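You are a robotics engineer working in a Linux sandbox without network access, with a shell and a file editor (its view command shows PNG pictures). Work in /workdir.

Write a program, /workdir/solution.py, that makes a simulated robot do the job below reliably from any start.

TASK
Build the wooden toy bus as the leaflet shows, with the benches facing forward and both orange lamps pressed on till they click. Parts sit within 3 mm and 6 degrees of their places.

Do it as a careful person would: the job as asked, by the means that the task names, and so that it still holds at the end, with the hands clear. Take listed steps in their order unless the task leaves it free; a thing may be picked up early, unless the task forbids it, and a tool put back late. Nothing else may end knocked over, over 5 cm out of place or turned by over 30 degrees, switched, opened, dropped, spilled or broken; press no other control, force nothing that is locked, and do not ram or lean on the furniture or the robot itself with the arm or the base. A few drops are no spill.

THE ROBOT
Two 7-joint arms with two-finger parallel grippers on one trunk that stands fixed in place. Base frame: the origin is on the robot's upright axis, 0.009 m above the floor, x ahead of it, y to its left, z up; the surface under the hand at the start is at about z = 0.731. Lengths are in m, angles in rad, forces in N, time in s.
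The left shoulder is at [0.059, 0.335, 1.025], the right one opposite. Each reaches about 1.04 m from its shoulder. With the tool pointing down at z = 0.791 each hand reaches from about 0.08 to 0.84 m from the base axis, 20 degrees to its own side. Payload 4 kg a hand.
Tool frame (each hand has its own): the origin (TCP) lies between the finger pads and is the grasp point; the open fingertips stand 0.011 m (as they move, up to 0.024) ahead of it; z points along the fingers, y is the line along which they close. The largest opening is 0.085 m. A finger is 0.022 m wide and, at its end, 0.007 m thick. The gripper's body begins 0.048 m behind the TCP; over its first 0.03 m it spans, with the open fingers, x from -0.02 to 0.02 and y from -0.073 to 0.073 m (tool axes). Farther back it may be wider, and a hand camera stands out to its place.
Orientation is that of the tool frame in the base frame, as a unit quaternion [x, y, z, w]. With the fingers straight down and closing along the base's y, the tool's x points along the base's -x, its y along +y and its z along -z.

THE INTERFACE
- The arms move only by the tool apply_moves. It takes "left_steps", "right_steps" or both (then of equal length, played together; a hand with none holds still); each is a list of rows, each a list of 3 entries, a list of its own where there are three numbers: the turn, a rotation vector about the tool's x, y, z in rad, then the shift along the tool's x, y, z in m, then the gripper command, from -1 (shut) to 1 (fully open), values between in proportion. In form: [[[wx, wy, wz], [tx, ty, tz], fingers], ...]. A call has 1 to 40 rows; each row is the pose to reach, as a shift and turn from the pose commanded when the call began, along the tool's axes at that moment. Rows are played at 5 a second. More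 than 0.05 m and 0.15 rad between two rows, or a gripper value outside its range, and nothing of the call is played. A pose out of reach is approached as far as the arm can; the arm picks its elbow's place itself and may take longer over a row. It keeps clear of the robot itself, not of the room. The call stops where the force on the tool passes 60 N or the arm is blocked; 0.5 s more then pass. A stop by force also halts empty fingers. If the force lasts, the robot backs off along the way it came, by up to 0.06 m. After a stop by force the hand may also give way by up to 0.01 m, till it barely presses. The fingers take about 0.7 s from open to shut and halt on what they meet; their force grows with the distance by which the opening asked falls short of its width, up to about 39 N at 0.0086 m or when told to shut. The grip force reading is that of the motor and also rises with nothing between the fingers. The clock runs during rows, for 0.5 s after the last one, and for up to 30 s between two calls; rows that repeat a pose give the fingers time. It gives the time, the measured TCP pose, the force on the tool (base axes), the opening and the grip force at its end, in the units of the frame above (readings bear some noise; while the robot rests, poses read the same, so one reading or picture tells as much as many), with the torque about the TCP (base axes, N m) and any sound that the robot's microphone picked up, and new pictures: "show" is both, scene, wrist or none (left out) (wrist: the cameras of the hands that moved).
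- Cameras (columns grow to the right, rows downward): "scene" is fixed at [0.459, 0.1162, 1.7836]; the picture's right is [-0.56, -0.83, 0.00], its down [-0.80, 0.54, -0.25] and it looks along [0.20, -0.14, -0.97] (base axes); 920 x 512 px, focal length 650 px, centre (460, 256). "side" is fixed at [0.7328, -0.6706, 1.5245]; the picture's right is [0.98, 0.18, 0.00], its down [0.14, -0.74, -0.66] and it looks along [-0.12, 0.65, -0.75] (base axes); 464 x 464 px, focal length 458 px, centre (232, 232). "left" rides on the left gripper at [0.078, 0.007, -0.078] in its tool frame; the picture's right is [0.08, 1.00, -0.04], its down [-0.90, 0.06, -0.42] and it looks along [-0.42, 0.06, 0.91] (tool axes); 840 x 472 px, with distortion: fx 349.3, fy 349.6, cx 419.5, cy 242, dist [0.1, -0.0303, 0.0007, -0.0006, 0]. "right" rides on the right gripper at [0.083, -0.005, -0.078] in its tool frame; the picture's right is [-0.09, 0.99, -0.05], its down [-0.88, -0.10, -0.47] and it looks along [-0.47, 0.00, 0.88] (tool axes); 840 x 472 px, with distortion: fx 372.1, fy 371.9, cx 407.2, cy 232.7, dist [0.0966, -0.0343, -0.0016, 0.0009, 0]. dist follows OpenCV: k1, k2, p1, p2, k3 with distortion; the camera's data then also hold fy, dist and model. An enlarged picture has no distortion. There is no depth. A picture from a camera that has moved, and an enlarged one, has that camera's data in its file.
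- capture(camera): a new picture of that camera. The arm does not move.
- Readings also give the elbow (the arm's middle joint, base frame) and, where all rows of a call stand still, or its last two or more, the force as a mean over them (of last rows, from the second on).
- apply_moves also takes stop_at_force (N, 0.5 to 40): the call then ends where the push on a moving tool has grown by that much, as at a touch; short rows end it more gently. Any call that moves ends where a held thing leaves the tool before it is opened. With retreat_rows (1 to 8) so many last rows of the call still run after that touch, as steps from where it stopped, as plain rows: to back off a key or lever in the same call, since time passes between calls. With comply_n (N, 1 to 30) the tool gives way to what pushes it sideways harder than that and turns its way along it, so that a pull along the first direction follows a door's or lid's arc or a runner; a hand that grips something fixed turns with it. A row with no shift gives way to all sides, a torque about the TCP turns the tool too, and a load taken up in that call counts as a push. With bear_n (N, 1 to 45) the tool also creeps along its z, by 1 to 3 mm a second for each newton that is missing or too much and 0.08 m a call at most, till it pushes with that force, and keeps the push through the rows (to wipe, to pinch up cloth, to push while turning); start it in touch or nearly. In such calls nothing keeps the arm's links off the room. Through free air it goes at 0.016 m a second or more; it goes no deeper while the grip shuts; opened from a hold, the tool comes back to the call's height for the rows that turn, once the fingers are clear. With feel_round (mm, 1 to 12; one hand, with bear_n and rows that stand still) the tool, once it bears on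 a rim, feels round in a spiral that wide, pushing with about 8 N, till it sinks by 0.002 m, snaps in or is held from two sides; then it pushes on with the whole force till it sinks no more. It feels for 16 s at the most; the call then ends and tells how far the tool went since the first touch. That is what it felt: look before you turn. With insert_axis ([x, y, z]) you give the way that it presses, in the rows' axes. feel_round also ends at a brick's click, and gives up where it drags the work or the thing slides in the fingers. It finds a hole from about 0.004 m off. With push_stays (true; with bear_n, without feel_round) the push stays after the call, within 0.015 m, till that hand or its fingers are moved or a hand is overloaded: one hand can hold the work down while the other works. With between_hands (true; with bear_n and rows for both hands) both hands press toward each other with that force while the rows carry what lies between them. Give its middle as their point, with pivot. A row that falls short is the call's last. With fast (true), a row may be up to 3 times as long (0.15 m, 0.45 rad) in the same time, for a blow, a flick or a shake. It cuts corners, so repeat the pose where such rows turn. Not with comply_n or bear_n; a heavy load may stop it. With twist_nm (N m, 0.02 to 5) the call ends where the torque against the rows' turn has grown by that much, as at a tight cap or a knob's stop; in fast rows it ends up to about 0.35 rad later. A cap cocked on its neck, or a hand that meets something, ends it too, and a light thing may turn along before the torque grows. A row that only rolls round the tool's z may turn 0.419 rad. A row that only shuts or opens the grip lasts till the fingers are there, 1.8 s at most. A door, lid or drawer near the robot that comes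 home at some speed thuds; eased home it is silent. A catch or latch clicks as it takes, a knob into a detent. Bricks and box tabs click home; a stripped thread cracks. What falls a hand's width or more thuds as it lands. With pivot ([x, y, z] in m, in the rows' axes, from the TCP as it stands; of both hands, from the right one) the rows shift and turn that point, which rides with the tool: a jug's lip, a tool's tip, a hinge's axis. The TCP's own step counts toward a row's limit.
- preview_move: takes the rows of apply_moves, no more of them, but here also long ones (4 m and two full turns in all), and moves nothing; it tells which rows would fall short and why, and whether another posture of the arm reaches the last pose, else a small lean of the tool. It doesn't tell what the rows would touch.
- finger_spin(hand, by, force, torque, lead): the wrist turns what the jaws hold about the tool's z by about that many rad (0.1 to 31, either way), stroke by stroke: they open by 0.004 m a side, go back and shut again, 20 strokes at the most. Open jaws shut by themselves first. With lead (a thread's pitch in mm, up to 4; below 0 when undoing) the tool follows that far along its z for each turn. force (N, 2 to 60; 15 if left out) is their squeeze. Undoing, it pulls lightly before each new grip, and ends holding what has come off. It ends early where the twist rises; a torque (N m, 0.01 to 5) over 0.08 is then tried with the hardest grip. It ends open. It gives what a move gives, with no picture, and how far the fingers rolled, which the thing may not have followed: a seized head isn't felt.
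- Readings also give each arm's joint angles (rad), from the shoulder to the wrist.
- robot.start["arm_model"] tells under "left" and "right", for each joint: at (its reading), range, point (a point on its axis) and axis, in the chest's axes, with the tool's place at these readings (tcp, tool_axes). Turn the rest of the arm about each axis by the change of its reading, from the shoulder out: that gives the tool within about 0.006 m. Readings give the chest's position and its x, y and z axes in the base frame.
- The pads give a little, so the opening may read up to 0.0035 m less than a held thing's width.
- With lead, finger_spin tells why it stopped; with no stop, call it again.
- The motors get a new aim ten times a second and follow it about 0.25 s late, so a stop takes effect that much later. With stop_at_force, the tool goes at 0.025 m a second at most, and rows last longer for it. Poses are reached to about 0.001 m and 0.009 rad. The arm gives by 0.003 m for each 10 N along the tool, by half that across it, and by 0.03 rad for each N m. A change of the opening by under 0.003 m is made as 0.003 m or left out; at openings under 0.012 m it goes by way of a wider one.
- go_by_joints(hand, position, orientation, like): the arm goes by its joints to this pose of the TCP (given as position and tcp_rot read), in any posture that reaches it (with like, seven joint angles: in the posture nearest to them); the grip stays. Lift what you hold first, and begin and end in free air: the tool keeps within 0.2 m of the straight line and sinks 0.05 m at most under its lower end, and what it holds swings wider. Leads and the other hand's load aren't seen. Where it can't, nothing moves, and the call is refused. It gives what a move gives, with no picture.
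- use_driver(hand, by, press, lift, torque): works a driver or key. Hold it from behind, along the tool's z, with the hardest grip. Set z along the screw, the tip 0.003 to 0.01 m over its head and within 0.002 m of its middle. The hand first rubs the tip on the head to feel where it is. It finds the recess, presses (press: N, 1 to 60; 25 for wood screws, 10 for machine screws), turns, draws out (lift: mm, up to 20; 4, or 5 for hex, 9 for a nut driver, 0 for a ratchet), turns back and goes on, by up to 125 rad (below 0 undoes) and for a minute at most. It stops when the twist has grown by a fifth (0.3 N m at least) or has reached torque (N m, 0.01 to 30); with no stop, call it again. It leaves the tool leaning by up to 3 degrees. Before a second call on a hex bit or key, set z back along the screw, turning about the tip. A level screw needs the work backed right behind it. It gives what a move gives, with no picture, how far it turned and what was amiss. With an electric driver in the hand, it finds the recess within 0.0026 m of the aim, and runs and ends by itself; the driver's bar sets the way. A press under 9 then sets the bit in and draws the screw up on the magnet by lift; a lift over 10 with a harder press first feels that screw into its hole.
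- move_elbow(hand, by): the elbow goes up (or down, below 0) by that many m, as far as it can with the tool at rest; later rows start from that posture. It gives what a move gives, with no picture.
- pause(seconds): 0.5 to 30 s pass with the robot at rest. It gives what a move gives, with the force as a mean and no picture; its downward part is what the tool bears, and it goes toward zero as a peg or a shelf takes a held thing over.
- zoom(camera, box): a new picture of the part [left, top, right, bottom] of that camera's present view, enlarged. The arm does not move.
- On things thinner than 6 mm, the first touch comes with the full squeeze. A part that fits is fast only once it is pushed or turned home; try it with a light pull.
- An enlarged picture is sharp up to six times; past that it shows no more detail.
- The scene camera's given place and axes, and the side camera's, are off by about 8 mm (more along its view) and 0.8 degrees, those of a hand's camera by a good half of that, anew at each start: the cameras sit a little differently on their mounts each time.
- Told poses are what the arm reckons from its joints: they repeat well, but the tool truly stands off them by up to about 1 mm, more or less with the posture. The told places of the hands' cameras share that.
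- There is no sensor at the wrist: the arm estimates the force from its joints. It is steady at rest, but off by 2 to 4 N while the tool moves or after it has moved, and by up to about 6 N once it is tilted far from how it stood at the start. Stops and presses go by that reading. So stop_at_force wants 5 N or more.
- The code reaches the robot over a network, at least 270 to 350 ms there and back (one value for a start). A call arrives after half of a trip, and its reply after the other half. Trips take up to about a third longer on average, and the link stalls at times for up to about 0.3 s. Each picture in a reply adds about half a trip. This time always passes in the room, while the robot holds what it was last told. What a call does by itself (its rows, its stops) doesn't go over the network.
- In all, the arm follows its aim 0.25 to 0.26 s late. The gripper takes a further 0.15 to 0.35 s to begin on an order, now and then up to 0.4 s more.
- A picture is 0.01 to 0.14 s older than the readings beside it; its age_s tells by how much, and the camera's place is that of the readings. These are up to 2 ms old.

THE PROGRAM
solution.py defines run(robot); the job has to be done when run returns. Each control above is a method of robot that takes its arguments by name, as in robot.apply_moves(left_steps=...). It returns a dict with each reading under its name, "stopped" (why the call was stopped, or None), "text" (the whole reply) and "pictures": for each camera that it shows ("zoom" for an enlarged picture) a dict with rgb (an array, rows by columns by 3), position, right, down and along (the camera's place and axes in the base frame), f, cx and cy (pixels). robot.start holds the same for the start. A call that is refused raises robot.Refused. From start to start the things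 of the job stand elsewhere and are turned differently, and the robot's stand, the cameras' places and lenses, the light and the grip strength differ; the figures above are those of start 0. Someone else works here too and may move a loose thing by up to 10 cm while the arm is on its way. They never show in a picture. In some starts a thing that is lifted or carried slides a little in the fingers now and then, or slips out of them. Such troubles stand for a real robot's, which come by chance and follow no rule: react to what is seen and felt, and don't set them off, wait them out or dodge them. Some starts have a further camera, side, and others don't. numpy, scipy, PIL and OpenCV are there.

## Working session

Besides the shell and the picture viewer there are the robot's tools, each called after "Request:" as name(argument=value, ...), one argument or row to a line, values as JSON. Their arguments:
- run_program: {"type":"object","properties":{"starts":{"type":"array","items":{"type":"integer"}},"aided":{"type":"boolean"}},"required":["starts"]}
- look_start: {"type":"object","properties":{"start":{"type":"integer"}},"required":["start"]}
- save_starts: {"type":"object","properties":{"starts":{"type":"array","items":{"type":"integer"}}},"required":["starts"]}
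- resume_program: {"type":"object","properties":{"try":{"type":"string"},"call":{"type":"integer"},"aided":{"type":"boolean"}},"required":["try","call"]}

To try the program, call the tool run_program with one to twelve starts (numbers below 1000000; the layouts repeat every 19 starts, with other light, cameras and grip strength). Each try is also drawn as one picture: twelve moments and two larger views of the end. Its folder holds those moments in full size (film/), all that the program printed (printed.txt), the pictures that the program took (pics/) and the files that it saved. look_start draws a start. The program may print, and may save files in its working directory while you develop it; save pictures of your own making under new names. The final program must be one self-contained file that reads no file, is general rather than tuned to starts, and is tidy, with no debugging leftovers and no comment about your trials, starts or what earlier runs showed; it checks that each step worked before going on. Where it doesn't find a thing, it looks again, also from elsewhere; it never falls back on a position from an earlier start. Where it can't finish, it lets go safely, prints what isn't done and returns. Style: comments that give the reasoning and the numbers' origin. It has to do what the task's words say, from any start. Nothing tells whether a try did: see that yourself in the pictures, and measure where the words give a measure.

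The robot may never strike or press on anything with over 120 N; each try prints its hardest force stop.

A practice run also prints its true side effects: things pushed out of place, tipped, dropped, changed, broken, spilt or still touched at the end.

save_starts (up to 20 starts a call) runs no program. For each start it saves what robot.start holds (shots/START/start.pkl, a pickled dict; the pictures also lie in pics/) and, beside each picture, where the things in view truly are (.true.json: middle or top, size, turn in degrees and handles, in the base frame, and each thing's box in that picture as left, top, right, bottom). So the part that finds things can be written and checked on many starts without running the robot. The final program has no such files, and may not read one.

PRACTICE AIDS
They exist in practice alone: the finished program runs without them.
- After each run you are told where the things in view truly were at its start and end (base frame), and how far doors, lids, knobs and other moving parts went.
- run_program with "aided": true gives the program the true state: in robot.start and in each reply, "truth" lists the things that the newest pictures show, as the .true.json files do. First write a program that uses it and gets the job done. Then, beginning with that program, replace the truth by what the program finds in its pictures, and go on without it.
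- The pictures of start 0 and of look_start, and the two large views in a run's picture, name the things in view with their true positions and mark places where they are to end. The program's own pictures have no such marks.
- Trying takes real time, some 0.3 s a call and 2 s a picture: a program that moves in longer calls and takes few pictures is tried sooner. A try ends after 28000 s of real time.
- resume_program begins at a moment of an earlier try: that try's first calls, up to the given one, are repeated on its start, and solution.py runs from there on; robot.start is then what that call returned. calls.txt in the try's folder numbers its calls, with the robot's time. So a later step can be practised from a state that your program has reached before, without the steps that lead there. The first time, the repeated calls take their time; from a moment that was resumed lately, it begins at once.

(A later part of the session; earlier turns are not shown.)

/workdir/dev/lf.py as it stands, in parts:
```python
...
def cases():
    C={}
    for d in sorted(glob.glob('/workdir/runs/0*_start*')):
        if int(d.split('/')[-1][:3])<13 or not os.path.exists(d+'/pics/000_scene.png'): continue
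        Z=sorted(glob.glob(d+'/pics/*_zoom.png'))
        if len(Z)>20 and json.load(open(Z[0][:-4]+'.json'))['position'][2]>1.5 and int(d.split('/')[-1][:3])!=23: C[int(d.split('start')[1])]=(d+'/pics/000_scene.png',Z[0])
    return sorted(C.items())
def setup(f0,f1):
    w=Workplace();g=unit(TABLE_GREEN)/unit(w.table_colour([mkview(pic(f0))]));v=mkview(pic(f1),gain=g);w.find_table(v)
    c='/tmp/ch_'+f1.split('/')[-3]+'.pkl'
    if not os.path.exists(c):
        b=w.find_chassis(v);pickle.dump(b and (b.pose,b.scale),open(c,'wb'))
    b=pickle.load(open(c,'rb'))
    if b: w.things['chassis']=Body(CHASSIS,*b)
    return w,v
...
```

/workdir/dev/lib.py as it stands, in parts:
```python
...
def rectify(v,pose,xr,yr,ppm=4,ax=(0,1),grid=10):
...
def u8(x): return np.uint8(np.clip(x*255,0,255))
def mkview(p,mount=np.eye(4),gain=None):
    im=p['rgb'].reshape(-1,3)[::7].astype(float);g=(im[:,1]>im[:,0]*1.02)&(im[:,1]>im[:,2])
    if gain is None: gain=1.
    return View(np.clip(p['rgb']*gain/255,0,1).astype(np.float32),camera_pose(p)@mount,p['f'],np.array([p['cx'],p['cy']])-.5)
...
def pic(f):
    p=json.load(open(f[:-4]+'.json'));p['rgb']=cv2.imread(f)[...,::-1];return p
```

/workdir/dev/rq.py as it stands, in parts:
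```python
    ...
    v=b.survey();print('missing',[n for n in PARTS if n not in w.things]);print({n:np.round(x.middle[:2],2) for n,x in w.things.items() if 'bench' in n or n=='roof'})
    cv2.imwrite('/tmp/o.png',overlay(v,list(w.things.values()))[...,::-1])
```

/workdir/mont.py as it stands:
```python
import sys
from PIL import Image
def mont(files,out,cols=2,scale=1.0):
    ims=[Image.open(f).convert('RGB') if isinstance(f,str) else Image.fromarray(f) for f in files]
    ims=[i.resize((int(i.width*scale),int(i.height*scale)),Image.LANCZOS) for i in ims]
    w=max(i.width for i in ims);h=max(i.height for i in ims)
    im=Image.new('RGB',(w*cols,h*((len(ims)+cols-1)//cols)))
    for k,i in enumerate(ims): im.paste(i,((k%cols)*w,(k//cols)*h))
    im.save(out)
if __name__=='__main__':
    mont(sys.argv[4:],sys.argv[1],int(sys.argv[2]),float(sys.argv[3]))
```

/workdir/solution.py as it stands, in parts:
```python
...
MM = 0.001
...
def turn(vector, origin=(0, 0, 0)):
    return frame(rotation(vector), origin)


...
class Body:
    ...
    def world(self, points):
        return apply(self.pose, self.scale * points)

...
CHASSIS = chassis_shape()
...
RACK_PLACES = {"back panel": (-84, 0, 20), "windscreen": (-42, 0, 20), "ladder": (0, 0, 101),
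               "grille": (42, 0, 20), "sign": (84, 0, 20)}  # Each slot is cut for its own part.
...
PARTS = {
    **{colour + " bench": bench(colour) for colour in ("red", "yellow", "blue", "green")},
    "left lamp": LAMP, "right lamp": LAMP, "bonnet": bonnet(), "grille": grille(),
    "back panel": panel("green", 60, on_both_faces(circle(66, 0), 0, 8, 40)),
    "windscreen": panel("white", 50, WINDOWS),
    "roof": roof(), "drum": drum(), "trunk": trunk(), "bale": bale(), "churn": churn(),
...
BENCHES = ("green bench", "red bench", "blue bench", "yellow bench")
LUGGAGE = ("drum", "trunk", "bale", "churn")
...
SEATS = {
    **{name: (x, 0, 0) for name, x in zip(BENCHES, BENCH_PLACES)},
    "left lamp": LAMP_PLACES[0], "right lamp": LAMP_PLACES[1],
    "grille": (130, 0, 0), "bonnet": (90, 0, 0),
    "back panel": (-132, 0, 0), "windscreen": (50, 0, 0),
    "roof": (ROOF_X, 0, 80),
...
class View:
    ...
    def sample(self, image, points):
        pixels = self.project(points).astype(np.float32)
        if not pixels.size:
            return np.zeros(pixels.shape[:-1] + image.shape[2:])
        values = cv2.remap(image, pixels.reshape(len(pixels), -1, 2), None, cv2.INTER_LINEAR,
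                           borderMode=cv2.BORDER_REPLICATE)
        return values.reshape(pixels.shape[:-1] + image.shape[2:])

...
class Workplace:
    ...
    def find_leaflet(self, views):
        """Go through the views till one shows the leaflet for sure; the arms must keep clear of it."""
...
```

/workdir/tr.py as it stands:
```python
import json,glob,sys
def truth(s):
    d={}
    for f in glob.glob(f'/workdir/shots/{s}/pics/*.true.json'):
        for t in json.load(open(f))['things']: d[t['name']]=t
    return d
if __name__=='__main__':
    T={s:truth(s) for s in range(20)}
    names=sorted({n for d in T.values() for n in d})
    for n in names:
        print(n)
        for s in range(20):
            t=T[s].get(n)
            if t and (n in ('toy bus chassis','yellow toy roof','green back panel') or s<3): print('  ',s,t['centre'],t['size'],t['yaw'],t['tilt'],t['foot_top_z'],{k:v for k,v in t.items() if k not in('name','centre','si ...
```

Request:
run_program(
  starts=[492,503,504,505,506,507,508,509,510,511,512,513],
)

```text
start 492: the program ran to its end; ended at 1063 s after 450 calls; force stops 0; side effects: none; picture: runs/032_start492/film.png
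truly, at the start (base frame, m): toy bus chassis middle [0.581, 0.058, 0.776], turned -96.0 degrees; green toy bench middle [0.794, 0.38, 0.762], turned -174.0 degrees; red toy bench middle [0.604, 0.524, 0.762], turned -150.0 degrees; blue toy bench middle [0.822, -0.157, 0.762], turned -74.0 degrees; yellow toy bench middle [0.789, 0.263, 0.762], turned 0.0 degrees; blue toy bonnet middle [0.723, -0.117, 0.758], turned -43.0 degrees; green back panel middle [0.653, 0.421, 0.797], turned -179.0 degrees; white windscreen frame middle [0.653, 0.382, 0.797], turned -179.0 degrees; orange toy ladder middle [0.653, 0.342, 0.8], turned -179.0 degrees; silver toy grille middle [0.654, 0.302, 0.772], turned -179.0 degrees; red roof sign middle [0.654, 0.263, 0.768], turned -179.0 degrees; yellow toy roof middle [0.726, 0.064, 0.752], turned -91.0 degrees; red toy drum middle [0.544, 0.276, 0.757], turned 3.0 degrees; brown toy trunk middle [0.715, -0.263, 0.757], turned 27.0 degrees; toy coffee bale middle [0.557, -0.166, 0.759], turned 100.0 degrees; silver toy churn middle [0.471, 0.05, 0.762], turned -71.0 degrees
truly, at the end (base frame, m): toy bus chassis middle [0.582, 0.066, 0.776], turned -96.0 degrees; green toy bench middle [0.592, 0.161, 0.804], turned -96.0 degrees; red toy bench middle [0.588, 0.124, 0.804], turned -96.0 degrees; blue toy bench middle [0.584, 0.086, 0.804], turned -96.0 degrees; yellow toy bench middle [0.58, 0.048, 0.804], turned -96.0 degrees; blue toy bonnet middle [0.573, -0.019, 0.799], turned -95.0 degrees; green back panel middle [0.594, 0.19, 0.819], turned 174.0 degrees; white windscreen frame middle [0.577, 0.018, 0.819], turned 174.0 degrees; orange toy ladder middle [0.597, 0.207, 0.829], turned 174.0 degrees; silver toy grille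 middle [0.57, -0.056, 0.795], turned 174.0 degrees; red roof sign middle [0.576, 0.001, 0.874], turned -6.0 degrees; yellow toy roof middle [0.586, 0.104, 0.869], turned -96.0 degrees; red toy drum middle [0.593, 0.163, 0.881], turned 16.0 degrees; brown toy trunk middle [0.589, 0.126, 0.881], turned 84.0 degrees; toy coffee bale middle [0.585, 0.088, 0.884], turned 84.0 degrees; silver toy churn middle [0.581, 0.049, 0.886], turned -59.0 degrees
Looking again: the fingers did not close on the left lamp as they should.

start 503: the program ran to its end; ended at 949 s after 407 calls; force stops 0; side effects: none; picture: runs/032_start503/film.png
truly, at the start (base frame, m): toy bus chassis middle [0.52, 0.214, 0.783], turned -77.0 degrees; green toy bench middle [0.347, 0.548, 0.768], turned -141.0 degrees; red toy bench middle [0.643, 0.477, 0.768], turned 59.0 degrees; blue toy bench middle [0.382, 0.343, 0.768], turned -166.0 degrees; yellow toy bench middle [0.393, 0.447, 0.768], turned -85.0 degrees; blue toy bonnet middle [0.581, 0.025, 0.764], turned 154.0 degrees; green back panel middle [0.482, 0.641, 0.803], turned -164.0 degrees; white windscreen frame middle [0.493, 0.603, 0.803], turned -164.0 degrees; orange toy ladder middle [0.503, 0.564, 0.806], turned -164.0 degrees; silver toy grille middle [0.514, 0.526, 0.778], turned -164.0 degrees; red roof sign middle [0.525, 0.488, 0.774], turned -164.0 degrees; yellow toy roof middle [0.683, 0.263, 0.758], turned -69.0 degrees; red toy drum middle [0.419, 0.137, 0.763], turned -178.0 degrees; brown toy trunk middle [0.689, -0.029, 0.763], turned 163.0 degrees; toy coffee bale middle [0.573, -0.148, 0.765], turned 81.0 degrees; silver toy churn middle [0.522, -0.025, 0.768], turned -145.0 degrees
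truly, at the end (base frame, m): toy bus chassis middle [0.521, 0.214, 0.783], turned -77.0 degrees; green toy bench middle [0.5, 0.309, 0.81], turned -77.0 degrees; red toy bench middle [0.508, 0.272, 0.81], turned -78.0 degrees; blue toy bench middle [0.516, 0.234, 0.81], turned -77.0 degrees; yellow toy bench middle [0.525, 0.198, 0.81], turned -78.0 degrees; blue toy bonnet middle [0.539, 0.131, 0.805], turned -78.0 degrees; green back panel middle [0.494, 0.336, 0.826], turned -167.0 degrees; white windscreen frame middle [0.531, 0.168, 0.826], turned -167.0 degrees; orange toy ladder middle [0.491, 0.354, 0.835], turned 13.0 degrees; silver toy grille middle [0.547, 0.094, 0.801], turned -167.0 degrees; red roof sign middle [0.535, 0.151, 0.88], turned -168.0 degrees; yellow toy roof middle [0.513, 0.252, 0.875], turned -77.0 degrees; red toy drum middle [0.5, 0.31, 0.888], turned 179.0 degrees; brown toy trunk middle [0.508, 0.274, 0.888], turned 103.0 degrees; toy coffee bale middle [0.517, 0.236, 0.89], turned 102.0 degrees; silver toy churn middle [0.525, 0.197, 0.893], turned -154.0 degrees

start 504: the program ran to its end; ended at 1190 s after 518 calls; force stops 0; side effects: none; picture: runs/032_start504/film.png
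truly, at the start (base frame, m): toy bus chassis middle [0.557, 0.037, 0.77], turned -85.0 degrees; green toy bench middle [0.448, 0.048, 0.756], turned 135.0 degrees; red toy bench middle [0.411, 0.248, 0.756], turned -2.0 degrees; blue toy bench middle [0.497, 0.288, 0.756], turned -154.0 degrees; yellow toy bench middle [0.454, 0.553, 0.756], turned -91.0 degrees; blue toy bonnet middle [0.582, -0.317, 0.751], turned -102.0 degrees; green back panel middle [0.638, 0.444, 0.79], turned 170.0 degrees; white windscreen frame middle [0.631, 0.405, 0.79], turned 170.0 degrees; orange toy ladder middle [0.624, 0.366, 0.793], turned 170.0 degrees; silver toy grille middle [0.617, 0.328, 0.766], turned 170.0 degrees; red roof sign middle [0.611, 0.289, 0.762], turned 170.0 degrees; yellow toy roof middle [0.73, 0.09, 0.746], turned -98.0 degrees; red toy drum middle [0.435, -0.042, 0.75], turned -157.0 degrees; brown toy trunk middle [0.49, -0.286, 0.75], turned -44.0 degrees; toy coffee bale middle [0.593, -0.248, 0.753], turned 120.0 degrees; silver toy churn middle [0.687, -0.197, 0.755], turned 176.0 degrees
truly, at the end (base frame, m): toy bus chassis middle [0.558, 0.036, 0.77], turned -85.0 degrees; green toy bench middle [0.55, 0.131, 0.797], turned -85.0 degrees; red toy bench middle [0.553, 0.094, 0.797], turned -85.0 degrees; blue toy bench middle [0.556, 0.056, 0.797], turned -85.0 degrees; yellow toy bench middle [0.559, 0.019, 0.797], turned -85.0 degrees; blue toy bonnet middle [0.565, -0.049, 0.793], turned -85.0 degrees; green back panel middle [0.547, 0.16, 0.813], turned -175.0 degrees; white windscreen frame middle [0.562, -0.011, 0.813], turned -175.0 degrees; orange toy ladder middle [0.546, 0.178, 0.822], turned -175.0 degrees; silver toy grille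 middle [0.568, -0.086, 0.788], turned -175.0 degrees; red roof sign middle [0.564, -0.028, 0.867], turned -175.0 degrees; yellow toy roof middle [0.555, 0.074, 0.862], turned -85.0 degrees; red toy drum middle [0.55, 0.134, 0.875], turned -164.0 degrees; brown toy trunk middle [0.554, 0.096, 0.875], turned -85.0 degrees; toy coffee bale middle [0.556, 0.059, 0.877], turned 95.0 degrees; silver toy churn middle [0.56, 0.019, 0.88], turned 174.0 degrees
Looking again: the green bench is not where it was.
Looking again: the left arm was stopped (stopped in row 7 (left hand): the held thing left the tool; the commanded pose is now the measured one).
Looking again: the left arm was stopped (stopped in row 5 (left hand): the held thing left the tool; the commanded pose is now the measured one).
Looking again: the right arm was stopped (stopped in row 5 (right hand): the held thing left the tool; the commanded pose is now the measured one).

start 505: the program ran to its end; ended at 1054 s after 463 calls; force stops 0; side effects: none; picture: runs/032_start505/film.png
truly, at the start (base frame, m): toy bus chassis middle [0.593, 0.059, 0.771], turned -80.0 degrees; green toy bench middle [0.559, -0.262, 0.758], turned -84.0 degrees; red toy bench middle [0.435, 0.369, 0.758], turned 114.0 degrees; blue toy bench middle [0.479, 0.24, 0.758], turned 124.0 degrees; yellow toy bench middle [0.478, 0.14, 0.758], turned -142.0 degrees; blue toy bonnet middle [0.842, 0.369, 0.753], turned -39.0 degrees; green back panel middle [0.578, 0.444, 0.791], turned -162.0 degrees; white windscreen frame middle [0.59, 0.407, 0.791], turned -162.0 degrees; orange toy ladder middle [0.602, 0.37, 0.794], turned -162.0 degrees; silver toy grille middle [0.614, 0.333, 0.767], turned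 -162.0 degrees; red roof sign middle [0.626, 0.296, 0.763], turned -162.0 degrees; yellow toy roof middle [0.746, 0.044, 0.747], turned -83.0 degrees; red toy drum middle [0.773, -0.269, 0.752], turned -169.0 degrees; brown toy trunk middle [0.605, -0.121, 0.752], turned 90.0 degrees; toy coffee bale middle [0.478, -0.024, 0.754], turned -99.0 degrees; silver toy churn middle [0.814, -0.156, 0.757], turned -102.0 degrees
truly, at the end (base frame, m): toy bus chassis middle [0.593, 0.062, 0.771], turned -80.0 degrees; green toy bench middle [0.577, 0.155, 0.798], turned -80.0 degrees; red toy bench middle [0.583, 0.118, 0.798], turned -81.0 degrees; blue toy bench middle [0.59, 0.082, 0.798], turned -80.0 degrees; yellow toy bench middle [0.596, 0.046, 0.798], turned -80.0 degrees; blue toy bonnet middle [0.607, -0.02, 0.794], turned -80.0 degrees; green back panel middle [0.572, 0.182, 0.814], turned -171.0 degrees; white windscreen frame middle [0.601, 0.016, 0.814], turned -170.0 degrees; orange toy ladder middle [0.57, 0.2, 0.823], turned 10.0 degrees; silver toy grille middle [0.613, -0.056, 0.79], turned -170.0 degrees; red roof sign middle [0.604, 0.001, 0.867], turned -170.0 degrees; yellow toy roof middle [0.587, 0.1, 0.862], turned -80.0 degrees; red toy drum middle [0.577, 0.157, 0.874], turned -110.0 degrees; brown toy trunk middle [0.583, 0.121, 0.874], turned 100.0 degrees; toy coffee bale middle [0.589, 0.084, 0.876], turned -81.0 degrees; silver toy churn middle [0.596, 0.046, 0.879], turned -50.0 degrees
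Looking again: the green bench is not where it was.

start 506: the program ran to its end; ended at 1058 s after 461 calls; force stops 0; side effects: none; picture: runs/032_start506/film.png
truly, at the start (base frame, m): toy bus chassis middle [0.579, -0.167, 0.774], turned -104.0 degrees; green toy bench middle [0.751, 0.295, 0.759], turned 166.0 degrees; red toy bench middle [0.805, -0.011, 0.759], turned -175.0 degrees; blue toy bench middle [0.541, -0.52, 0.759], turned 30.0 degrees; yellow toy bench middle [0.478, -0.15, 0.759], turned -52.0 degrees; blue toy bonnet middle [0.676, 0.32, 0.755], turned 27.0 degrees; green back panel middle [0.66, 0.22, 0.795], turned 168.0 degrees; white windscreen frame middle [0.652, 0.18, 0.795], turned 168.0 degrees; orange toy ladder middle [0.644, 0.14, 0.798], turned 168.0 degrees; silver toy grille middle [0.635, 0.1, 0.77], turned 168.0 degrees; red roof sign middle [0.627, 0.06, 0.765], turned 168.0 degrees; yellow toy roof middle [0.736, -0.19, 0.749], turned -96.0 degrees; red toy drum middle [0.417, -0.277, 0.754], turned -122.0 degrees; brown toy trunk middle [0.699, -0.36, 0.754], turned -79.0 degrees; toy coffee bale middle [0.637, -0.412, 0.756], turned 147.0 degrees; silver toy churn middle [0.477, -0.443, 0.759], turned 176.0 degrees
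truly, at the end (base frame, m): toy bus chassis middle [0.579, -0.168, 0.774], turned -104.0 degrees; green toy bench middle [0.603, -0.073, 0.802], turned -104.0 degrees; red toy bench middle [0.593, -0.11, 0.802], turned -104.0 degrees; blue toy bench middle [0.584, -0.147, 0.802], turned -104.0 degrees; yellow toy bench middle [0.575, -0.185, 0.802], turned -104.0 degrees; blue toy bonnet middle [0.558, -0.252, 0.797], turned -104.0 degrees; green back panel middle [0.61, -0.044, 0.818], turned 166.0 degrees; white windscreen frame middle [0.568, -0.215, 0.818], turned 166.0 degrees; orange toy ladder middle [0.615, -0.026, 0.828], turned 166.0 degrees; silver toy grille middle [0.549, -0.29, 0.793], turned 166.0 degrees; red roof sign middle [0.563, -0.232, 0.874], turned -14.0 degrees; yellow toy roof middle [0.589, -0.129, 0.869], turned -104.0 degrees; red toy drum middle [0.603, -0.07, 0.881], turned -116.0 degrees; brown toy trunk middle [0.594, -0.108, 0.881], turned -104.0 degrees; toy coffee bale middle [0.585, -0.145, 0.884], turned 76.0 degrees; silver toy churn middle [0.575, -0.184, 0.887], turned 178.0 degrees
Looking again: the green bench is not where it was.

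start 507: the program ran to its end; ended at 1047 s after 454 calls; force stops 0; side effects: none; picture: runs/032_start507/film.png
truly, at the start (base frame, m): toy bus chassis middle [0.589, 0.085, 0.77], turned -81.0 degrees; green toy bench middle [0.742, 0.352, 0.756], turned -30.0 degrees; red toy bench middle [0.408, 0.493, 0.756], turned 141.0 degrees; blue toy bench middle [0.651, 0.564, 0.756], turned -43.0 degrees; yellow toy bench middle [0.496, 0.109, 0.756], turned 12.0 degrees; blue toy bonnet middle [0.647, -0.099, 0.751], turned -84.0 degrees; green back panel middle [0.542, 0.522, 0.791], turned -179.0 degrees; white windscreen frame middle [0.543, 0.481, 0.791], turned 2.0 degrees; orange toy ladder middle [0.543, 0.44, 0.794], turned -179.0 degrees; silver toy grille middle [0.544, 0.399, 0.766], turned -179.0 degrees; red roof sign middle [0.545, 0.359, 0.761], turned -179.0 degrees; yellow toy roof middle [0.729, 0.135, 0.745], turned -75.0 degrees; red toy drum middle [0.795, -0.067, 0.75], turned -119.0 degrees; brown toy trunk middle [0.513, -0.093, 0.75], turned -85.0 degrees; toy coffee bale middle [0.723, -0.157, 0.752], turned -64.0 degrees; silver toy churn middle [0.647, -0.2, 0.755], turned -131.0 degrees
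truly, at the end (base frame, m): toy bus chassis middle [0.588, 0.094, 0.77], turned -82.0 degrees; green toy bench middle [0.573, 0.192, 0.798], turned -82.0 degrees; red toy bench middle [0.579, 0.154, 0.798], turned -82.0 degrees; blue toy bench middle [0.585, 0.116, 0.798], turned -81.0 degrees; yellow toy bench middle [0.59, 0.077, 0.798], turned -82.0 degrees; blue toy bonnet middle [0.601, 0.007, 0.793], turned -82.0 degrees; green back panel middle [0.569, 0.221, 0.814], turned -172.0 degrees; white windscreen frame middle [0.595, 0.046, 0.814], turned 9.0 degrees; orange toy ladder middle [0.566, 0.239, 0.824], turned 8.0 degrees; silver toy grille middle [0.607, -0.031, 0.789], turned -172.0 degrees; red roof sign middle [0.598, 0.028, 0.87], turned -172.0 degrees; yellow toy roof middle [0.582, 0.133, 0.865], turned -82.0 degrees; red toy drum middle [0.573, 0.194, 0.878], turned -124.0 degrees; brown toy trunk middle [0.58, 0.155, 0.878], turned -82.0 degrees; toy coffee bale middle [0.585, 0.117, 0.881], turned -82.0 degrees; silver toy churn middle [0.591, 0.077, 0.883], turned -138.0 degrees
Looking again: the bonnet is not where it was.

start 508: the program ran to its end; ended at 1111 s after 479 calls; force stops 0; side effects: none; picture: runs/032_start508/film.png
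truly, at the start (base frame, m): toy bus chassis middle [0.594, 0.127, 0.771], turned -83.0 degrees; green toy bench middle [0.757, 0.302, 0.756], turned -85.0 degrees; red toy bench middle [0.458, 0.585, 0.756], turned -60.0 degrees; blue toy bench middle [0.462, 0.068, 0.756], turned -142.0 degrees; yellow toy bench middle [0.696, 0.581, 0.756], turned -147.0 degrees; blue toy bonnet middle [0.486, -0.23, 0.752], turned 92.0 degrees; green back panel middle [0.523, 0.481, 0.791], turned -152.0 degrees; white windscreen frame middle [0.542, 0.446, 0.791], turned -152.0 degrees; orange toy ladder middle [0.561, 0.411, 0.794], turned -152.0 degrees; silver toy grille middle [0.579, 0.375, 0.766], turned -152.0 degrees; red roof sign middle [0.598, 0.34, 0.762], turned -152.0 degrees; yellow toy roof middle [0.736, 0.147, 0.746], turned -78.0 degrees; red toy drum middle [0.553, -0.079, 0.751], turned -177.0 degrees; brown toy trunk middle [0.52, 0.011, 0.751], turned 87.0 degrees; toy coffee bale middle [0.467, -0.091, 0.753], turned 155.0 degrees; silver toy churn middle [0.696, -0.104, 0.756], turned -140.0 degrees
truly, at the end (base frame, m): toy bus chassis middle [0.594, 0.133, 0.771], turned -83.0 degrees; green toy bench middle [0.583, 0.229, 0.798], turned -83.0 degrees; red toy bench middle [0.587, 0.191, 0.798], turned -83.0 degrees; blue toy bench middle [0.592, 0.154, 0.798], turned -84.0 degrees; yellow toy bench middle [0.596, 0.116, 0.798], turned -83.0 degrees; blue toy bonnet middle [0.604, 0.048, 0.794], turned 97.0 degrees; green back panel middle [0.579, 0.258, 0.814], turned -173.0 degrees; white windscreen frame middle [0.599, 0.086, 0.814], turned -173.0 degrees; orange toy ladder middle [0.577, 0.276, 0.824], turned 6.0 degrees; silver toy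 grille middle [0.608, 0.01, 0.789], turned -173.0 degrees; red roof sign middle [0.602, 0.069, 0.869], turned -173.0 degrees; yellow toy roof middle [0.59, 0.172, 0.864], turned -83.0 degrees; red toy drum middle [0.583, 0.231, 0.876], turned -177.0 degrees; brown toy trunk middle [0.587, 0.193, 0.876], turned 97.0 degrees; toy coffee bale middle [0.592, 0.156, 0.879], turned -83.0 degrees; silver toy churn middle [0.596, 0.116, 0.882], turned -148.0 degrees
Looking again: the left arm was stopped (stopped in row 7 (left hand): the held thing left the tool; the commanded pose is now the measured one).
Looking again: the left arm was stopped (stopped in row 9 (left hand): the held thing left the tool; the commanded pose is now the measured one).
Looking again: things have shifted since the move was planned.
Looking again: things have shifted since the move was planned.

start 509: the program ran to its end; ended at 1091 s after 433 calls; force stops 0; side effects: none; picture: runs/032_start509/film.png
truly, at the start (base frame, m): toy bus chassis middle [0.569, -0.092, 0.785], turned -89.0 degrees; green toy bench middle [0.47, -0.376, 0.77], turned 35.0 degrees; red toy bench middle [0.457, 0.035, 0.77], turned -33.0 degrees; blue toy bench middle [0.587, 0.196, 0.77], turned 158.0 degrees; yellow toy bench middle [0.612, 0.368, 0.77], turned -107.0 degrees; blue toy bonnet middle [0.475, 0.288, 0.765], turned 31.0 degrees; green back panel middle [0.711, 0.262, 0.806], turned -174.0 degrees; white windscreen frame middle [0.715, 0.221, 0.806], turned -174.0 degrees; orange toy ladder middle [0.72, 0.18, 0.809], turned -174.0 degrees; silver toy grille middle [0.724, 0.139, 0.78], turned -174.0 degrees; red roof sign middle [0.729, 0.099, 0.776], turned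 -174.0 degrees; yellow toy roof middle [0.726, -0.144, 0.759], turned -70.0 degrees; red toy drum middle [0.585, -0.265, 0.764], turned 166.0 degrees; brown toy trunk middle [0.436, -0.162, 0.764], turned 167.0 degrees; toy coffee bale middle [0.781, -0.441, 0.767], turned -65.0 degrees; silver toy churn middle [0.694, -0.335, 0.769], turned -50.0 degrees
truly, at the end (base frame, m): toy bus chassis middle [0.569, -0.094, 0.785], turned -89.0 degrees; green toy bench middle [0.567, 0.006, 0.813], turned -89.0 degrees; red toy bench middle [0.568, -0.034, 0.813], turned -89.0 degrees; blue toy bench middle [0.569, -0.073, 0.813], turned -89.0 degrees; yellow toy bench middle [0.57, -0.112, 0.813], turned -89.0 degrees; blue toy bonnet middle [0.571, -0.182, 0.808], turned 92.0 degrees; green back panel middle [0.567, 0.035, 0.829], turned -179.0 degrees; white windscreen frame middle [0.571, -0.143, 0.829], turned -179.0 degrees; orange toy ladder middle [0.567, 0.053, 0.839], turned -178.0 degrees; silver toy grille middle [0.572, -0.221, 0.804], turned 1.0 degrees; red roof sign middle [0.571, -0.16, 0.885], turned -179.0 degrees; yellow toy roof middle [0.569, -0.054, 0.88], turned -89.0 degrees; red toy drum middle [0.568, 0.008, 0.893], turned 156.0 degrees; brown toy trunk middle [0.569, -0.031, 0.893], turned 91.0 degrees; toy coffee bale middle [0.57, -0.07, 0.896], turned 91.0 degrees; silver toy churn middle [0.57, -0.112, 0.898], turned -54.0 degrees

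start 510: the program ran to its end; ended at 946 s after 435 calls; force stops 0; side effects: none; picture: runs/032_start510/film.png
truly, at the start (base frame, m): toy bus chassis middle [0.543, -0.121, 0.769], turned -104.0 degrees; green toy bench middle [0.515, -0.394, 0.755], turned -136.0 degrees; red toy bench middle [0.508, 0.276, 0.755], turned -145.0 degrees; blue toy bench middle [0.629, 0.352, 0.755], turned -169.0 degrees; yellow toy bench middle [0.463, -0.009, 0.755], turned -45.0 degrees; blue toy bonnet middle [0.565, 0.169, 0.75], turned -107.0 degrees; green back panel middle [0.71, 0.249, 0.789], turned 157.0 degrees; white windscreen frame middle [0.695, 0.213, 0.789], turned 157.0 degrees; orange toy ladder middle [0.679, 0.177, 0.792], turned 157.0 degrees; silver toy grille middle [0.664, 0.141, 0.765], turned 157.0 degrees; red roof sign middle [0.649, 0.106, 0.76], turned 157.0 degrees; yellow toy roof middle [0.751, -0.023, 0.745], turned -105.0 degrees; red toy drum middle [0.452, -0.486, 0.749], turned 162.0 degrees; brown toy trunk middle [0.689, -0.178, 0.749], turned -176.0 degrees; toy coffee bale middle [0.39, -0.421, 0.752], turned -158.0 degrees; silver toy churn middle [0.411, -0.116, 0.754], turned 123.0 degrees
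truly, at the end (base frame, m): toy bus chassis middle [0.543, -0.122, 0.769], turned -104.0 degrees; green toy bench middle [0.566, -0.03, 0.796], turned -104.0 degrees; red toy bench middle [0.557, -0.066, 0.796], turned -104.0 degrees; blue toy bench middle [0.548, -0.102, 0.796], turned -104.0 degrees; yellow toy bench middle [0.538, -0.138, 0.796], turned -104.0 degrees; blue toy bonnet middle [0.523, -0.203, 0.791], turned 76.0 degrees; green back panel middle [0.572, -0.003, 0.811], turned 166.0 degrees; white windscreen frame middle [0.532, -0.167, 0.811], turned 166.0 degrees; orange toy ladder middle [0.576, 0.015, 0.82], turned 167.0 degrees; silver toy grille middle [0.514, -0.239, 0.787], turned 166.0 degrees; red roof sign middle [0.528, -0.184, 0.865], turned 166.0 degrees; yellow toy roof middle [0.552, -0.085, 0.86], turned -104.0 degrees; red toy drum middle [0.566, -0.028, 0.872], turned 161.0 degrees; brown toy trunk middle [0.557, -0.064, 0.872], turned -103.0 degrees; toy coffee bale middle [0.548, -0.101, 0.874], turned -103.0 degrees; silver toy churn middle [0.539, -0.138, 0.877], turned 122.0 degrees

start 511: the program ran to its end; ended at 1087 s after 442 calls; force stops 0; side effects: none; picture: runs/032_start511/film.png
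truly, at the start (base frame, m): toy bus chassis middle [0.581, 0.058, 0.776], turned -96.0 degrees; green toy bench middle [0.794, 0.38, 0.762], turned -174.0 degrees; red toy bench middle [0.604, 0.524, 0.762], turned -150.0 degrees; blue toy bench middle [0.822, -0.157, 0.762], turned -74.0 degrees; yellow toy bench middle [0.789, 0.263, 0.762], turned 0.0 degrees; blue toy bonnet middle [0.723, -0.117, 0.758], turned -43.0 degrees; green back panel middle [0.653, 0.421, 0.797], turned -179.0 degrees; white windscreen frame middle [0.653, 0.382, 0.797], turned -179.0 degrees; orange toy ladder middle [0.653, 0.342, 0.8], turned -179.0 degrees; silver toy grille middle [0.654, 0.302, 0.772], turned -179.0 degrees; red roof sign middle [0.654, 0.263, 0.768], turned -179.0 degrees; yellow toy roof middle [0.726, 0.064, 0.752], turned -91.0 degrees; red toy drum middle [0.544, 0.276, 0.757], turned 3.0 degrees; brown toy trunk middle [0.715, -0.263, 0.757], turned 27.0 degrees; toy coffee bale middle [0.557, -0.166, 0.759], turned 100.0 degrees; silver toy churn middle [0.471, 0.05, 0.762], turned -71.0 degrees
truly, at the end (base frame, m): toy bus chassis middle [0.581, 0.058, 0.776], turned -96.0 degrees; green toy bench middle [0.591, 0.154, 0.804], turned -96.0 degrees; red toy bench middle [0.587, 0.116, 0.804], turned -96.0 degrees; blue toy bench middle [0.583, 0.079, 0.804], turned -96.0 degrees; yellow toy bench middle [0.579, 0.041, 0.804], turned -96.0 degrees; blue toy bonnet middle [0.573, -0.026, 0.799], turned -96.0 degrees; green back panel middle [0.594, 0.182, 0.819], turned 174.0 degrees; white windscreen frame middle [0.576, 0.011, 0.819], turned 174.0 degrees; orange toy ladder middle [0.596, 0.201, 0.829], turned -6.0 degrees; silver toy grille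 middle [0.569, -0.064, 0.795], turned 174.0 degrees; red roof sign middle [0.575, -0.005, 0.874], turned 174.0 degrees; yellow toy roof middle [0.585, 0.097, 0.869], turned -96.0 degrees; red toy drum middle [0.591, 0.156, 0.881], turned 5.0 degrees; brown toy trunk middle [0.588, 0.119, 0.881], turned 84.0 degrees; toy coffee bale middle [0.584, 0.081, 0.884], turned 84.0 degrees; silver toy churn middle [0.581, 0.041, 0.886], turned -48.0 degrees
Looking again: no hand reaches the churn.

start 512: the program ran to its end; ended at 1018 s after 432 calls; force stops 0; side effects: none; picture: runs/032_start512/film.png
truly, at the start (base frame, m): toy bus chassis middle [0.59, -0.034, 0.779], turned -101.0 degrees; green toy bench middle [0.452, -0.069, 0.765], turned -16.0 degrees; red toy bench middle [0.767, 0.441, 0.765], turned 155.0 degrees; blue toy bench middle [0.581, -0.294, 0.765], turned -5.0 degrees; yellow toy bench middle [0.681, 0.48, 0.765], turned 149.0 degrees; blue toy bonnet middle [0.648, 0.309, 0.761], turned -17.0 degrees; green back panel middle [0.778, 0.266, 0.799], turned 163.0 degrees; white windscreen frame middle [0.766, 0.229, 0.799], turned 163.0 degrees; orange toy ladder middle [0.755, 0.192, 0.802], turned 163.0 degrees; silver toy grille middle [0.743, 0.155, 0.775], turned 163.0 degrees; red roof sign middle [0.732, 0.118, 0.771], turned 163.0 degrees; yellow toy roof middle [0.715, -0.113, 0.755], turned 83.0 degrees; red toy drum middle [0.812, -0.254, 0.76], turned 35.0 degrees; brown toy trunk middle [0.414, -0.32, 0.76], turned 140.0 degrees; toy coffee bale middle [0.453, -0.174, 0.762], turned -94.0 degrees; silver toy churn middle [0.493, -0.44, 0.765], turned 64.0 degrees
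truly, at the end (base frame, m): toy bus chassis middle [0.591, -0.031, 0.779], turned -101.0 degrees; green toy bench middle [0.609, 0.062, 0.806], turned -101.0 degrees; red toy bench middle [0.602, 0.026, 0.806], turned -101.0 degrees; blue toy bench middle [0.595, -0.011, 0.806], turned -102.0 degrees; yellow toy bench middle [0.588, -0.047, 0.806], turned -101.0 degrees; blue toy bonnet middle [0.575, -0.113, 0.802], turned -101.0 degrees; green back panel middle [0.615, 0.089, 0.821], turned 169.0 degrees; white windscreen frame middle [0.582, -0.076, 0.821], turned 169.0 degrees; orange toy ladder middle [0.618, 0.107, 0.831], turned 169.0 degrees; silver toy grille middle [0.567, -0.149, 0.797], turned -11.0 degrees; red roof sign middle [0.579, -0.092, 0.875], turned 169.0 degrees; yellow toy roof middle [0.598, 0.007, 0.87], turned -101.0 degrees; red toy drum middle [0.61, 0.064, 0.882], turned 23.0 degrees; brown toy trunk middle [0.603, 0.028, 0.882], turned 79.0 degrees; toy coffee bale middle [0.595, -0.009, 0.884], turned -101.0 degrees; silver toy churn middle [0.588, -0.046, 0.887], turned 77.0 degrees
Looking again: the green bench is not where it was.

start 513: the program ran to its end; ended at 976 s after 443 calls; force stops 0; side effects: none; picture: runs/032_start513/film.png
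truly, at the start (base frame, m): toy bus chassis middle [0.621, 0.018, 0.767], turned -103.0 degrees; green toy bench middle [0.499, 0.016, 0.753], turned -17.0 degrees; red toy bench middle [0.641, 0.339, 0.753], turned -149.0 degrees; blue toy bench middle [0.557, 0.248, 0.753], turned -33.0 degrees; yellow toy bench middle [0.632, 0.266, 0.753], turned -155.0 degrees; blue toy bonnet middle [0.929, 0.211, 0.748], turned 135.0 degrees; green back panel middle [0.769, 0.332, 0.787], turned 174.0 degrees; white windscreen frame middle [0.765, 0.292, 0.787], turned 174.0 degrees; orange toy ladder middle [0.76, 0.253, 0.79], turned 174.0 degrees; silver toy grille middle [0.756, 0.213, 0.763], turned 174.0 degrees; red roof sign middle [0.752, 0.173, 0.758], turned 174.0 degrees; yellow toy roof middle [0.784, -0.012, 0.742], turned 59.0 degrees; red toy drum middle [0.592, -0.22, 0.747], turned -81.0 degrees; brown toy trunk middle [0.497, -0.15, 0.747], turned -171.0 degrees; toy coffee bale middle [0.527, -0.408, 0.749], turned 21.0 degrees; silver toy churn middle [0.432, -0.233, 0.752], turned -2.0 degrees
truly, at the end (base frame, m): toy bus chassis middle [0.621, 0.016, 0.767], turned -103.0 degrees; green toy bench middle [0.643, 0.11, 0.794], turned -103.0 degrees; red toy bench middle [0.634, 0.074, 0.794], turned -103.0 degrees; blue toy bench middle [0.626, 0.036, 0.794], turned -103.0 degrees; yellow toy bench middle [0.617, -0.001, 0.794], turned -103.0 degrees; blue toy bonnet middle [0.602, -0.067, 0.79], turned 77.0 degrees; green back panel middle [0.65, 0.138, 0.81], turned 167.0 degrees; white windscreen frame middle [0.61, -0.03, 0.81], turned 167.0 degrees; orange toy ladder middle [0.654, 0.155, 0.82], turned 166.0 degrees; silver toy grille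 middle [0.593, -0.104, 0.785], turned 167.0 degrees; red roof sign middle [0.606, -0.047, 0.865], turned 166.0 degrees; yellow toy roof middle [0.63, 0.053, 0.86], turned -103.0 degrees; red toy drum middle [0.643, 0.111, 0.872], turned -94.0 degrees; brown toy trunk middle [0.635, 0.074, 0.872], turned -103.0 degrees; toy coffee bale middle [0.626, 0.038, 0.875], turned 76.0 degrees; silver toy churn middle [0.617, -0.001, 0.877], turned -8.0 degrees
```

```bash
cd /workdir; cmp solution.py runs/032_start513/solution.py && echo same file; cat > dev/end032.py <<'EOF'
from lib import *
T='''492 582 66 776 -96 592 161 804 -96 588 124 804 -96 584 86 804 -96 580 48 804 -96 573 -19 799 -95 594 190 819 174 577 18 819 174 597 207 829 174 570 -56 795 174 576 1 874 -6 586 104 869 -96 593 163 881 16 589 126 881 84 585 88 884 84 581 49 886 -59
503 521 214 783 -77 500 309 810 -77 508 272 810 -78 516 234 810 -77 525 198 810 -78 539 131 805 -78 494 336 826 -167 531 168 826 -167 491 354 835 13 547 94 801 -167 535 151 880 -168 513 252 875 -77 500 310 888 179 508 274 888 103 517 236 890 102 525 197 893 -154
504 558 36 770 -85 550 131 797 -85 553 94 797 -85 556 56 797 -85 559 19 797 -85 565 -49 793 -85 547 160 813 -175 562 -11 813 -175 546 178 822 -175 568 -86 788 -175 564 -28 867 -175 555 74 862 -85 550 134 875 -164 554 96 875 -85 556 59 877 95 560 19 880 174
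505 593 62 771 -80 577 155 798 -80 583 118 798 -81 590 82 798 -80 596 46 798 -80 607 -20 794 -80 572 182 814 -171 601 16 814 -170 570 200 823 10 613 -56 790 -170 604 1 867 -170 587 100 862 -80 577 157 874 -110 583 121 874 100 589 84 876 -81 596 46 879 -50
506 579 -168 774 -104 603 -73 802 -104 593 -110 802 -104 584 -147 802 -104 575 -185 802 -104 558 -252 797 -104 610 -44 818 166 568 -215 818 166 615 -26 828 166 549 -290 793 166 563 -232 874 -14 589 -129 869 -104 603 -70 881 -116 594 -108 881 -104 585 -145 884 76 575 -184 887 178
507 588 94 770 -82 573 192 798 -82 579 154 798 -82 585 116 798 -81 590 77 798 -82 601 7 793 -82 569 221 814 -172 595 46 814 9 566 239 824 8 607 -31 789 -172 598 28 870 -172 582 133 865 -82 573 194 878 -124 580 155 878 -82 585 117 881 -82 591 77 883 -138
508 594 133 771 -83 583 229 798 -83 587 191 798 -83 592 154 798 -84 596 116 798 -83 604 48 794 97 579 258 814 -173 599 86 814 -173 577 276 824 6 608 10 789 -173 602 69 869 -173 590 172 864 -83 583 231 876 -177 587 193 876 97 592 156 879 -83 596 116 882 -148
509 569 -94 785 -89 567 6 813 -89 568 -34 813 -89 569 -73 813 -89 570 -112 813 -89 571 -182 808 92 567 35 829 -179 571 -143 829 -179 567 53 839 -178 572 -221 804 1 571 -160 885 -179 569 -54 880 -89 568 8 893 156 569 -31 893 91 570 -70 896 91 570 -112 898 -54
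510 543 -122 769 -104 566 -30 796 -104 557 -66 796 -104 548 -102 796 -104 538 -138 796 -104 523 -203 791 76 572 -3 811 166 532 -167 811 166 576 15 820 167 514 -239 787 166 528 -184 865 166 552 -85 860 -104 566 -28 872 161 557 -64 872 -103 548 -101 874 -103 539 -138 877 122
511 581 58 776 -96 591 154 804 -96 587 116 804 -96 583 79 804 -96 579 41 804 -96 573 -26 799 -96 594 182 819 174 576 11 819 174 596 201 829 -6 569 -64 795 174 575 -5 874 174 585 97 869 -96 591 156 881 5 588 119 881 84 584 81 884 84 581 41 886 -48
512 591 -31 779 -101 609 62 806 -101 602 26 806 -101 595 -11 806 -102 588 -47 806 -101 575 -113 802 -101 615 89 821 169 582 -76 821 169 618 107 831 169 567 -149 797 -11 579 -92 875 169 598 7 870 -101 610 64 882 23 603 28 882 79 595 -9 884 -101 588 -46 887 77
513 621 16 767 -103 643 110 794 -103 634 74 794 -103 626 36 794 -103 617 -1 794 -103 602 -67 790 77 650 138 810 167 610 -30 810 167 654 155 820 166 593 -104 785 167 606 -47 865 166 630 53 860 -103 643 111 872 -94 635 74 872 -103 626 38 875 76 617 -1 877 -8'''
N=['chassis',*BENCHES,'bonnet','back panel','windscreen','ladder','grille','sign','roof',*LUGGAGE]
M=np.array([CHASSIS.middle*1e3]+[np.array(SEATS[n])+PARTS[n].shape.middle*1e3 for n in N[1:]])
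ims=[]
for l in T.split('\n'):
    s,*v=map(int,l.split());A=np.array(v,float).reshape(16,4)
    z=A[:,0]+1j*A[:,1];k,o=np.polyfit(M[:,0],z,1);sc=abs(k)
    e=np.hypot(abs(z-(k*M[:,0]+o)),A[:,2]-A[0,2]-sc*(M[:,2]-M[0,2]))
    a=[abs((A[i,3]-A[0,3]+90*(n in RACK_PLACES)+p/2)%p-p/2) for i,n in enumerate(N) if i and PARTS[n].turns<3 for p in[360/PARTS[n].turns]]
    print(s,f'scale {sc:.3f} worst {e.max():.1f} mm ({N[e.argmax()]}), {max(a):.0f} deg')
    Z_=sorted(glob.glob(f'runs/032_start{s}/pics/*_zoom.png'));v=mkview(pic(Z_[-1]))
    bus=rectify(v,turn(np.angle(k)*Z,(o.real*MM,o.imag*MM,A[0,2]*MM+.06)),(-200,200),(-90,90),ppm=1.1,grid=0)
    ims.append(np.ascontiguousarray(bus));cv2.putText(ims[-1],str(s),(3,14),0,.5,(0,0,0),2)
cv2.imwrite('/tmp/o.png',np.vstack([np.hstack(ims[i:i+3]) for i in range(0,12,3)])[...,::-1])
from lf import setup
ims=[]
for l in T.split('\n'):
    d=f'/workdir/runs/032_start{l[:3]}/pics/';w,v=setup(d+'000_scene.png',sorted(glob.glob(d+'*_zoom.png'))[0]);w.find_leaflet([v]);L=w.things['leaflet']
    u,t=np.meshgrid(np.linspace(.2,-.2,330),np.linspace(1,0,236));ims.append(u8(v.sample(v.rgb,L.world(np.stack([.14*t,u,.252*t],-1)))))
cv2.imwrite('/tmp/o2.png',np.vstack([np.hstack(ims[i:i+4]) for i in range(0,12,4)])[...,::-1])
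EOF
timeout 500 python3 dev/end032.py
```

```text
same file
492 scale 0.944 worst 10.2 mm (churn), 1 deg
503 scale 0.947 worst 11.1 mm (roof), 1 deg
504 scale 0.943 worst 10.6 mm (roof), 0 deg
505 scale 0.924 worst 9.8 mm (bale), 1 deg
506 scale 0.967 worst 10.9 mm (drum), 0 deg
507 scale 0.973 worst 10.8 mm (roof), 1 deg
508 scale 0.951 worst 11.0 mm (drum), 1 deg
509 scale 0.977 worst 11.4 mm (churn), 1 deg
510 scale 0.930 worst 10.7 mm (ladder), 1 deg
511 scale 0.945 worst 10.4 mm (churn), 0 deg
512 scale 0.927 worst 10.3 mm (bale), 1 deg
513 scale 0.947 worst 10.7 mm (red bench), 1 deg
```

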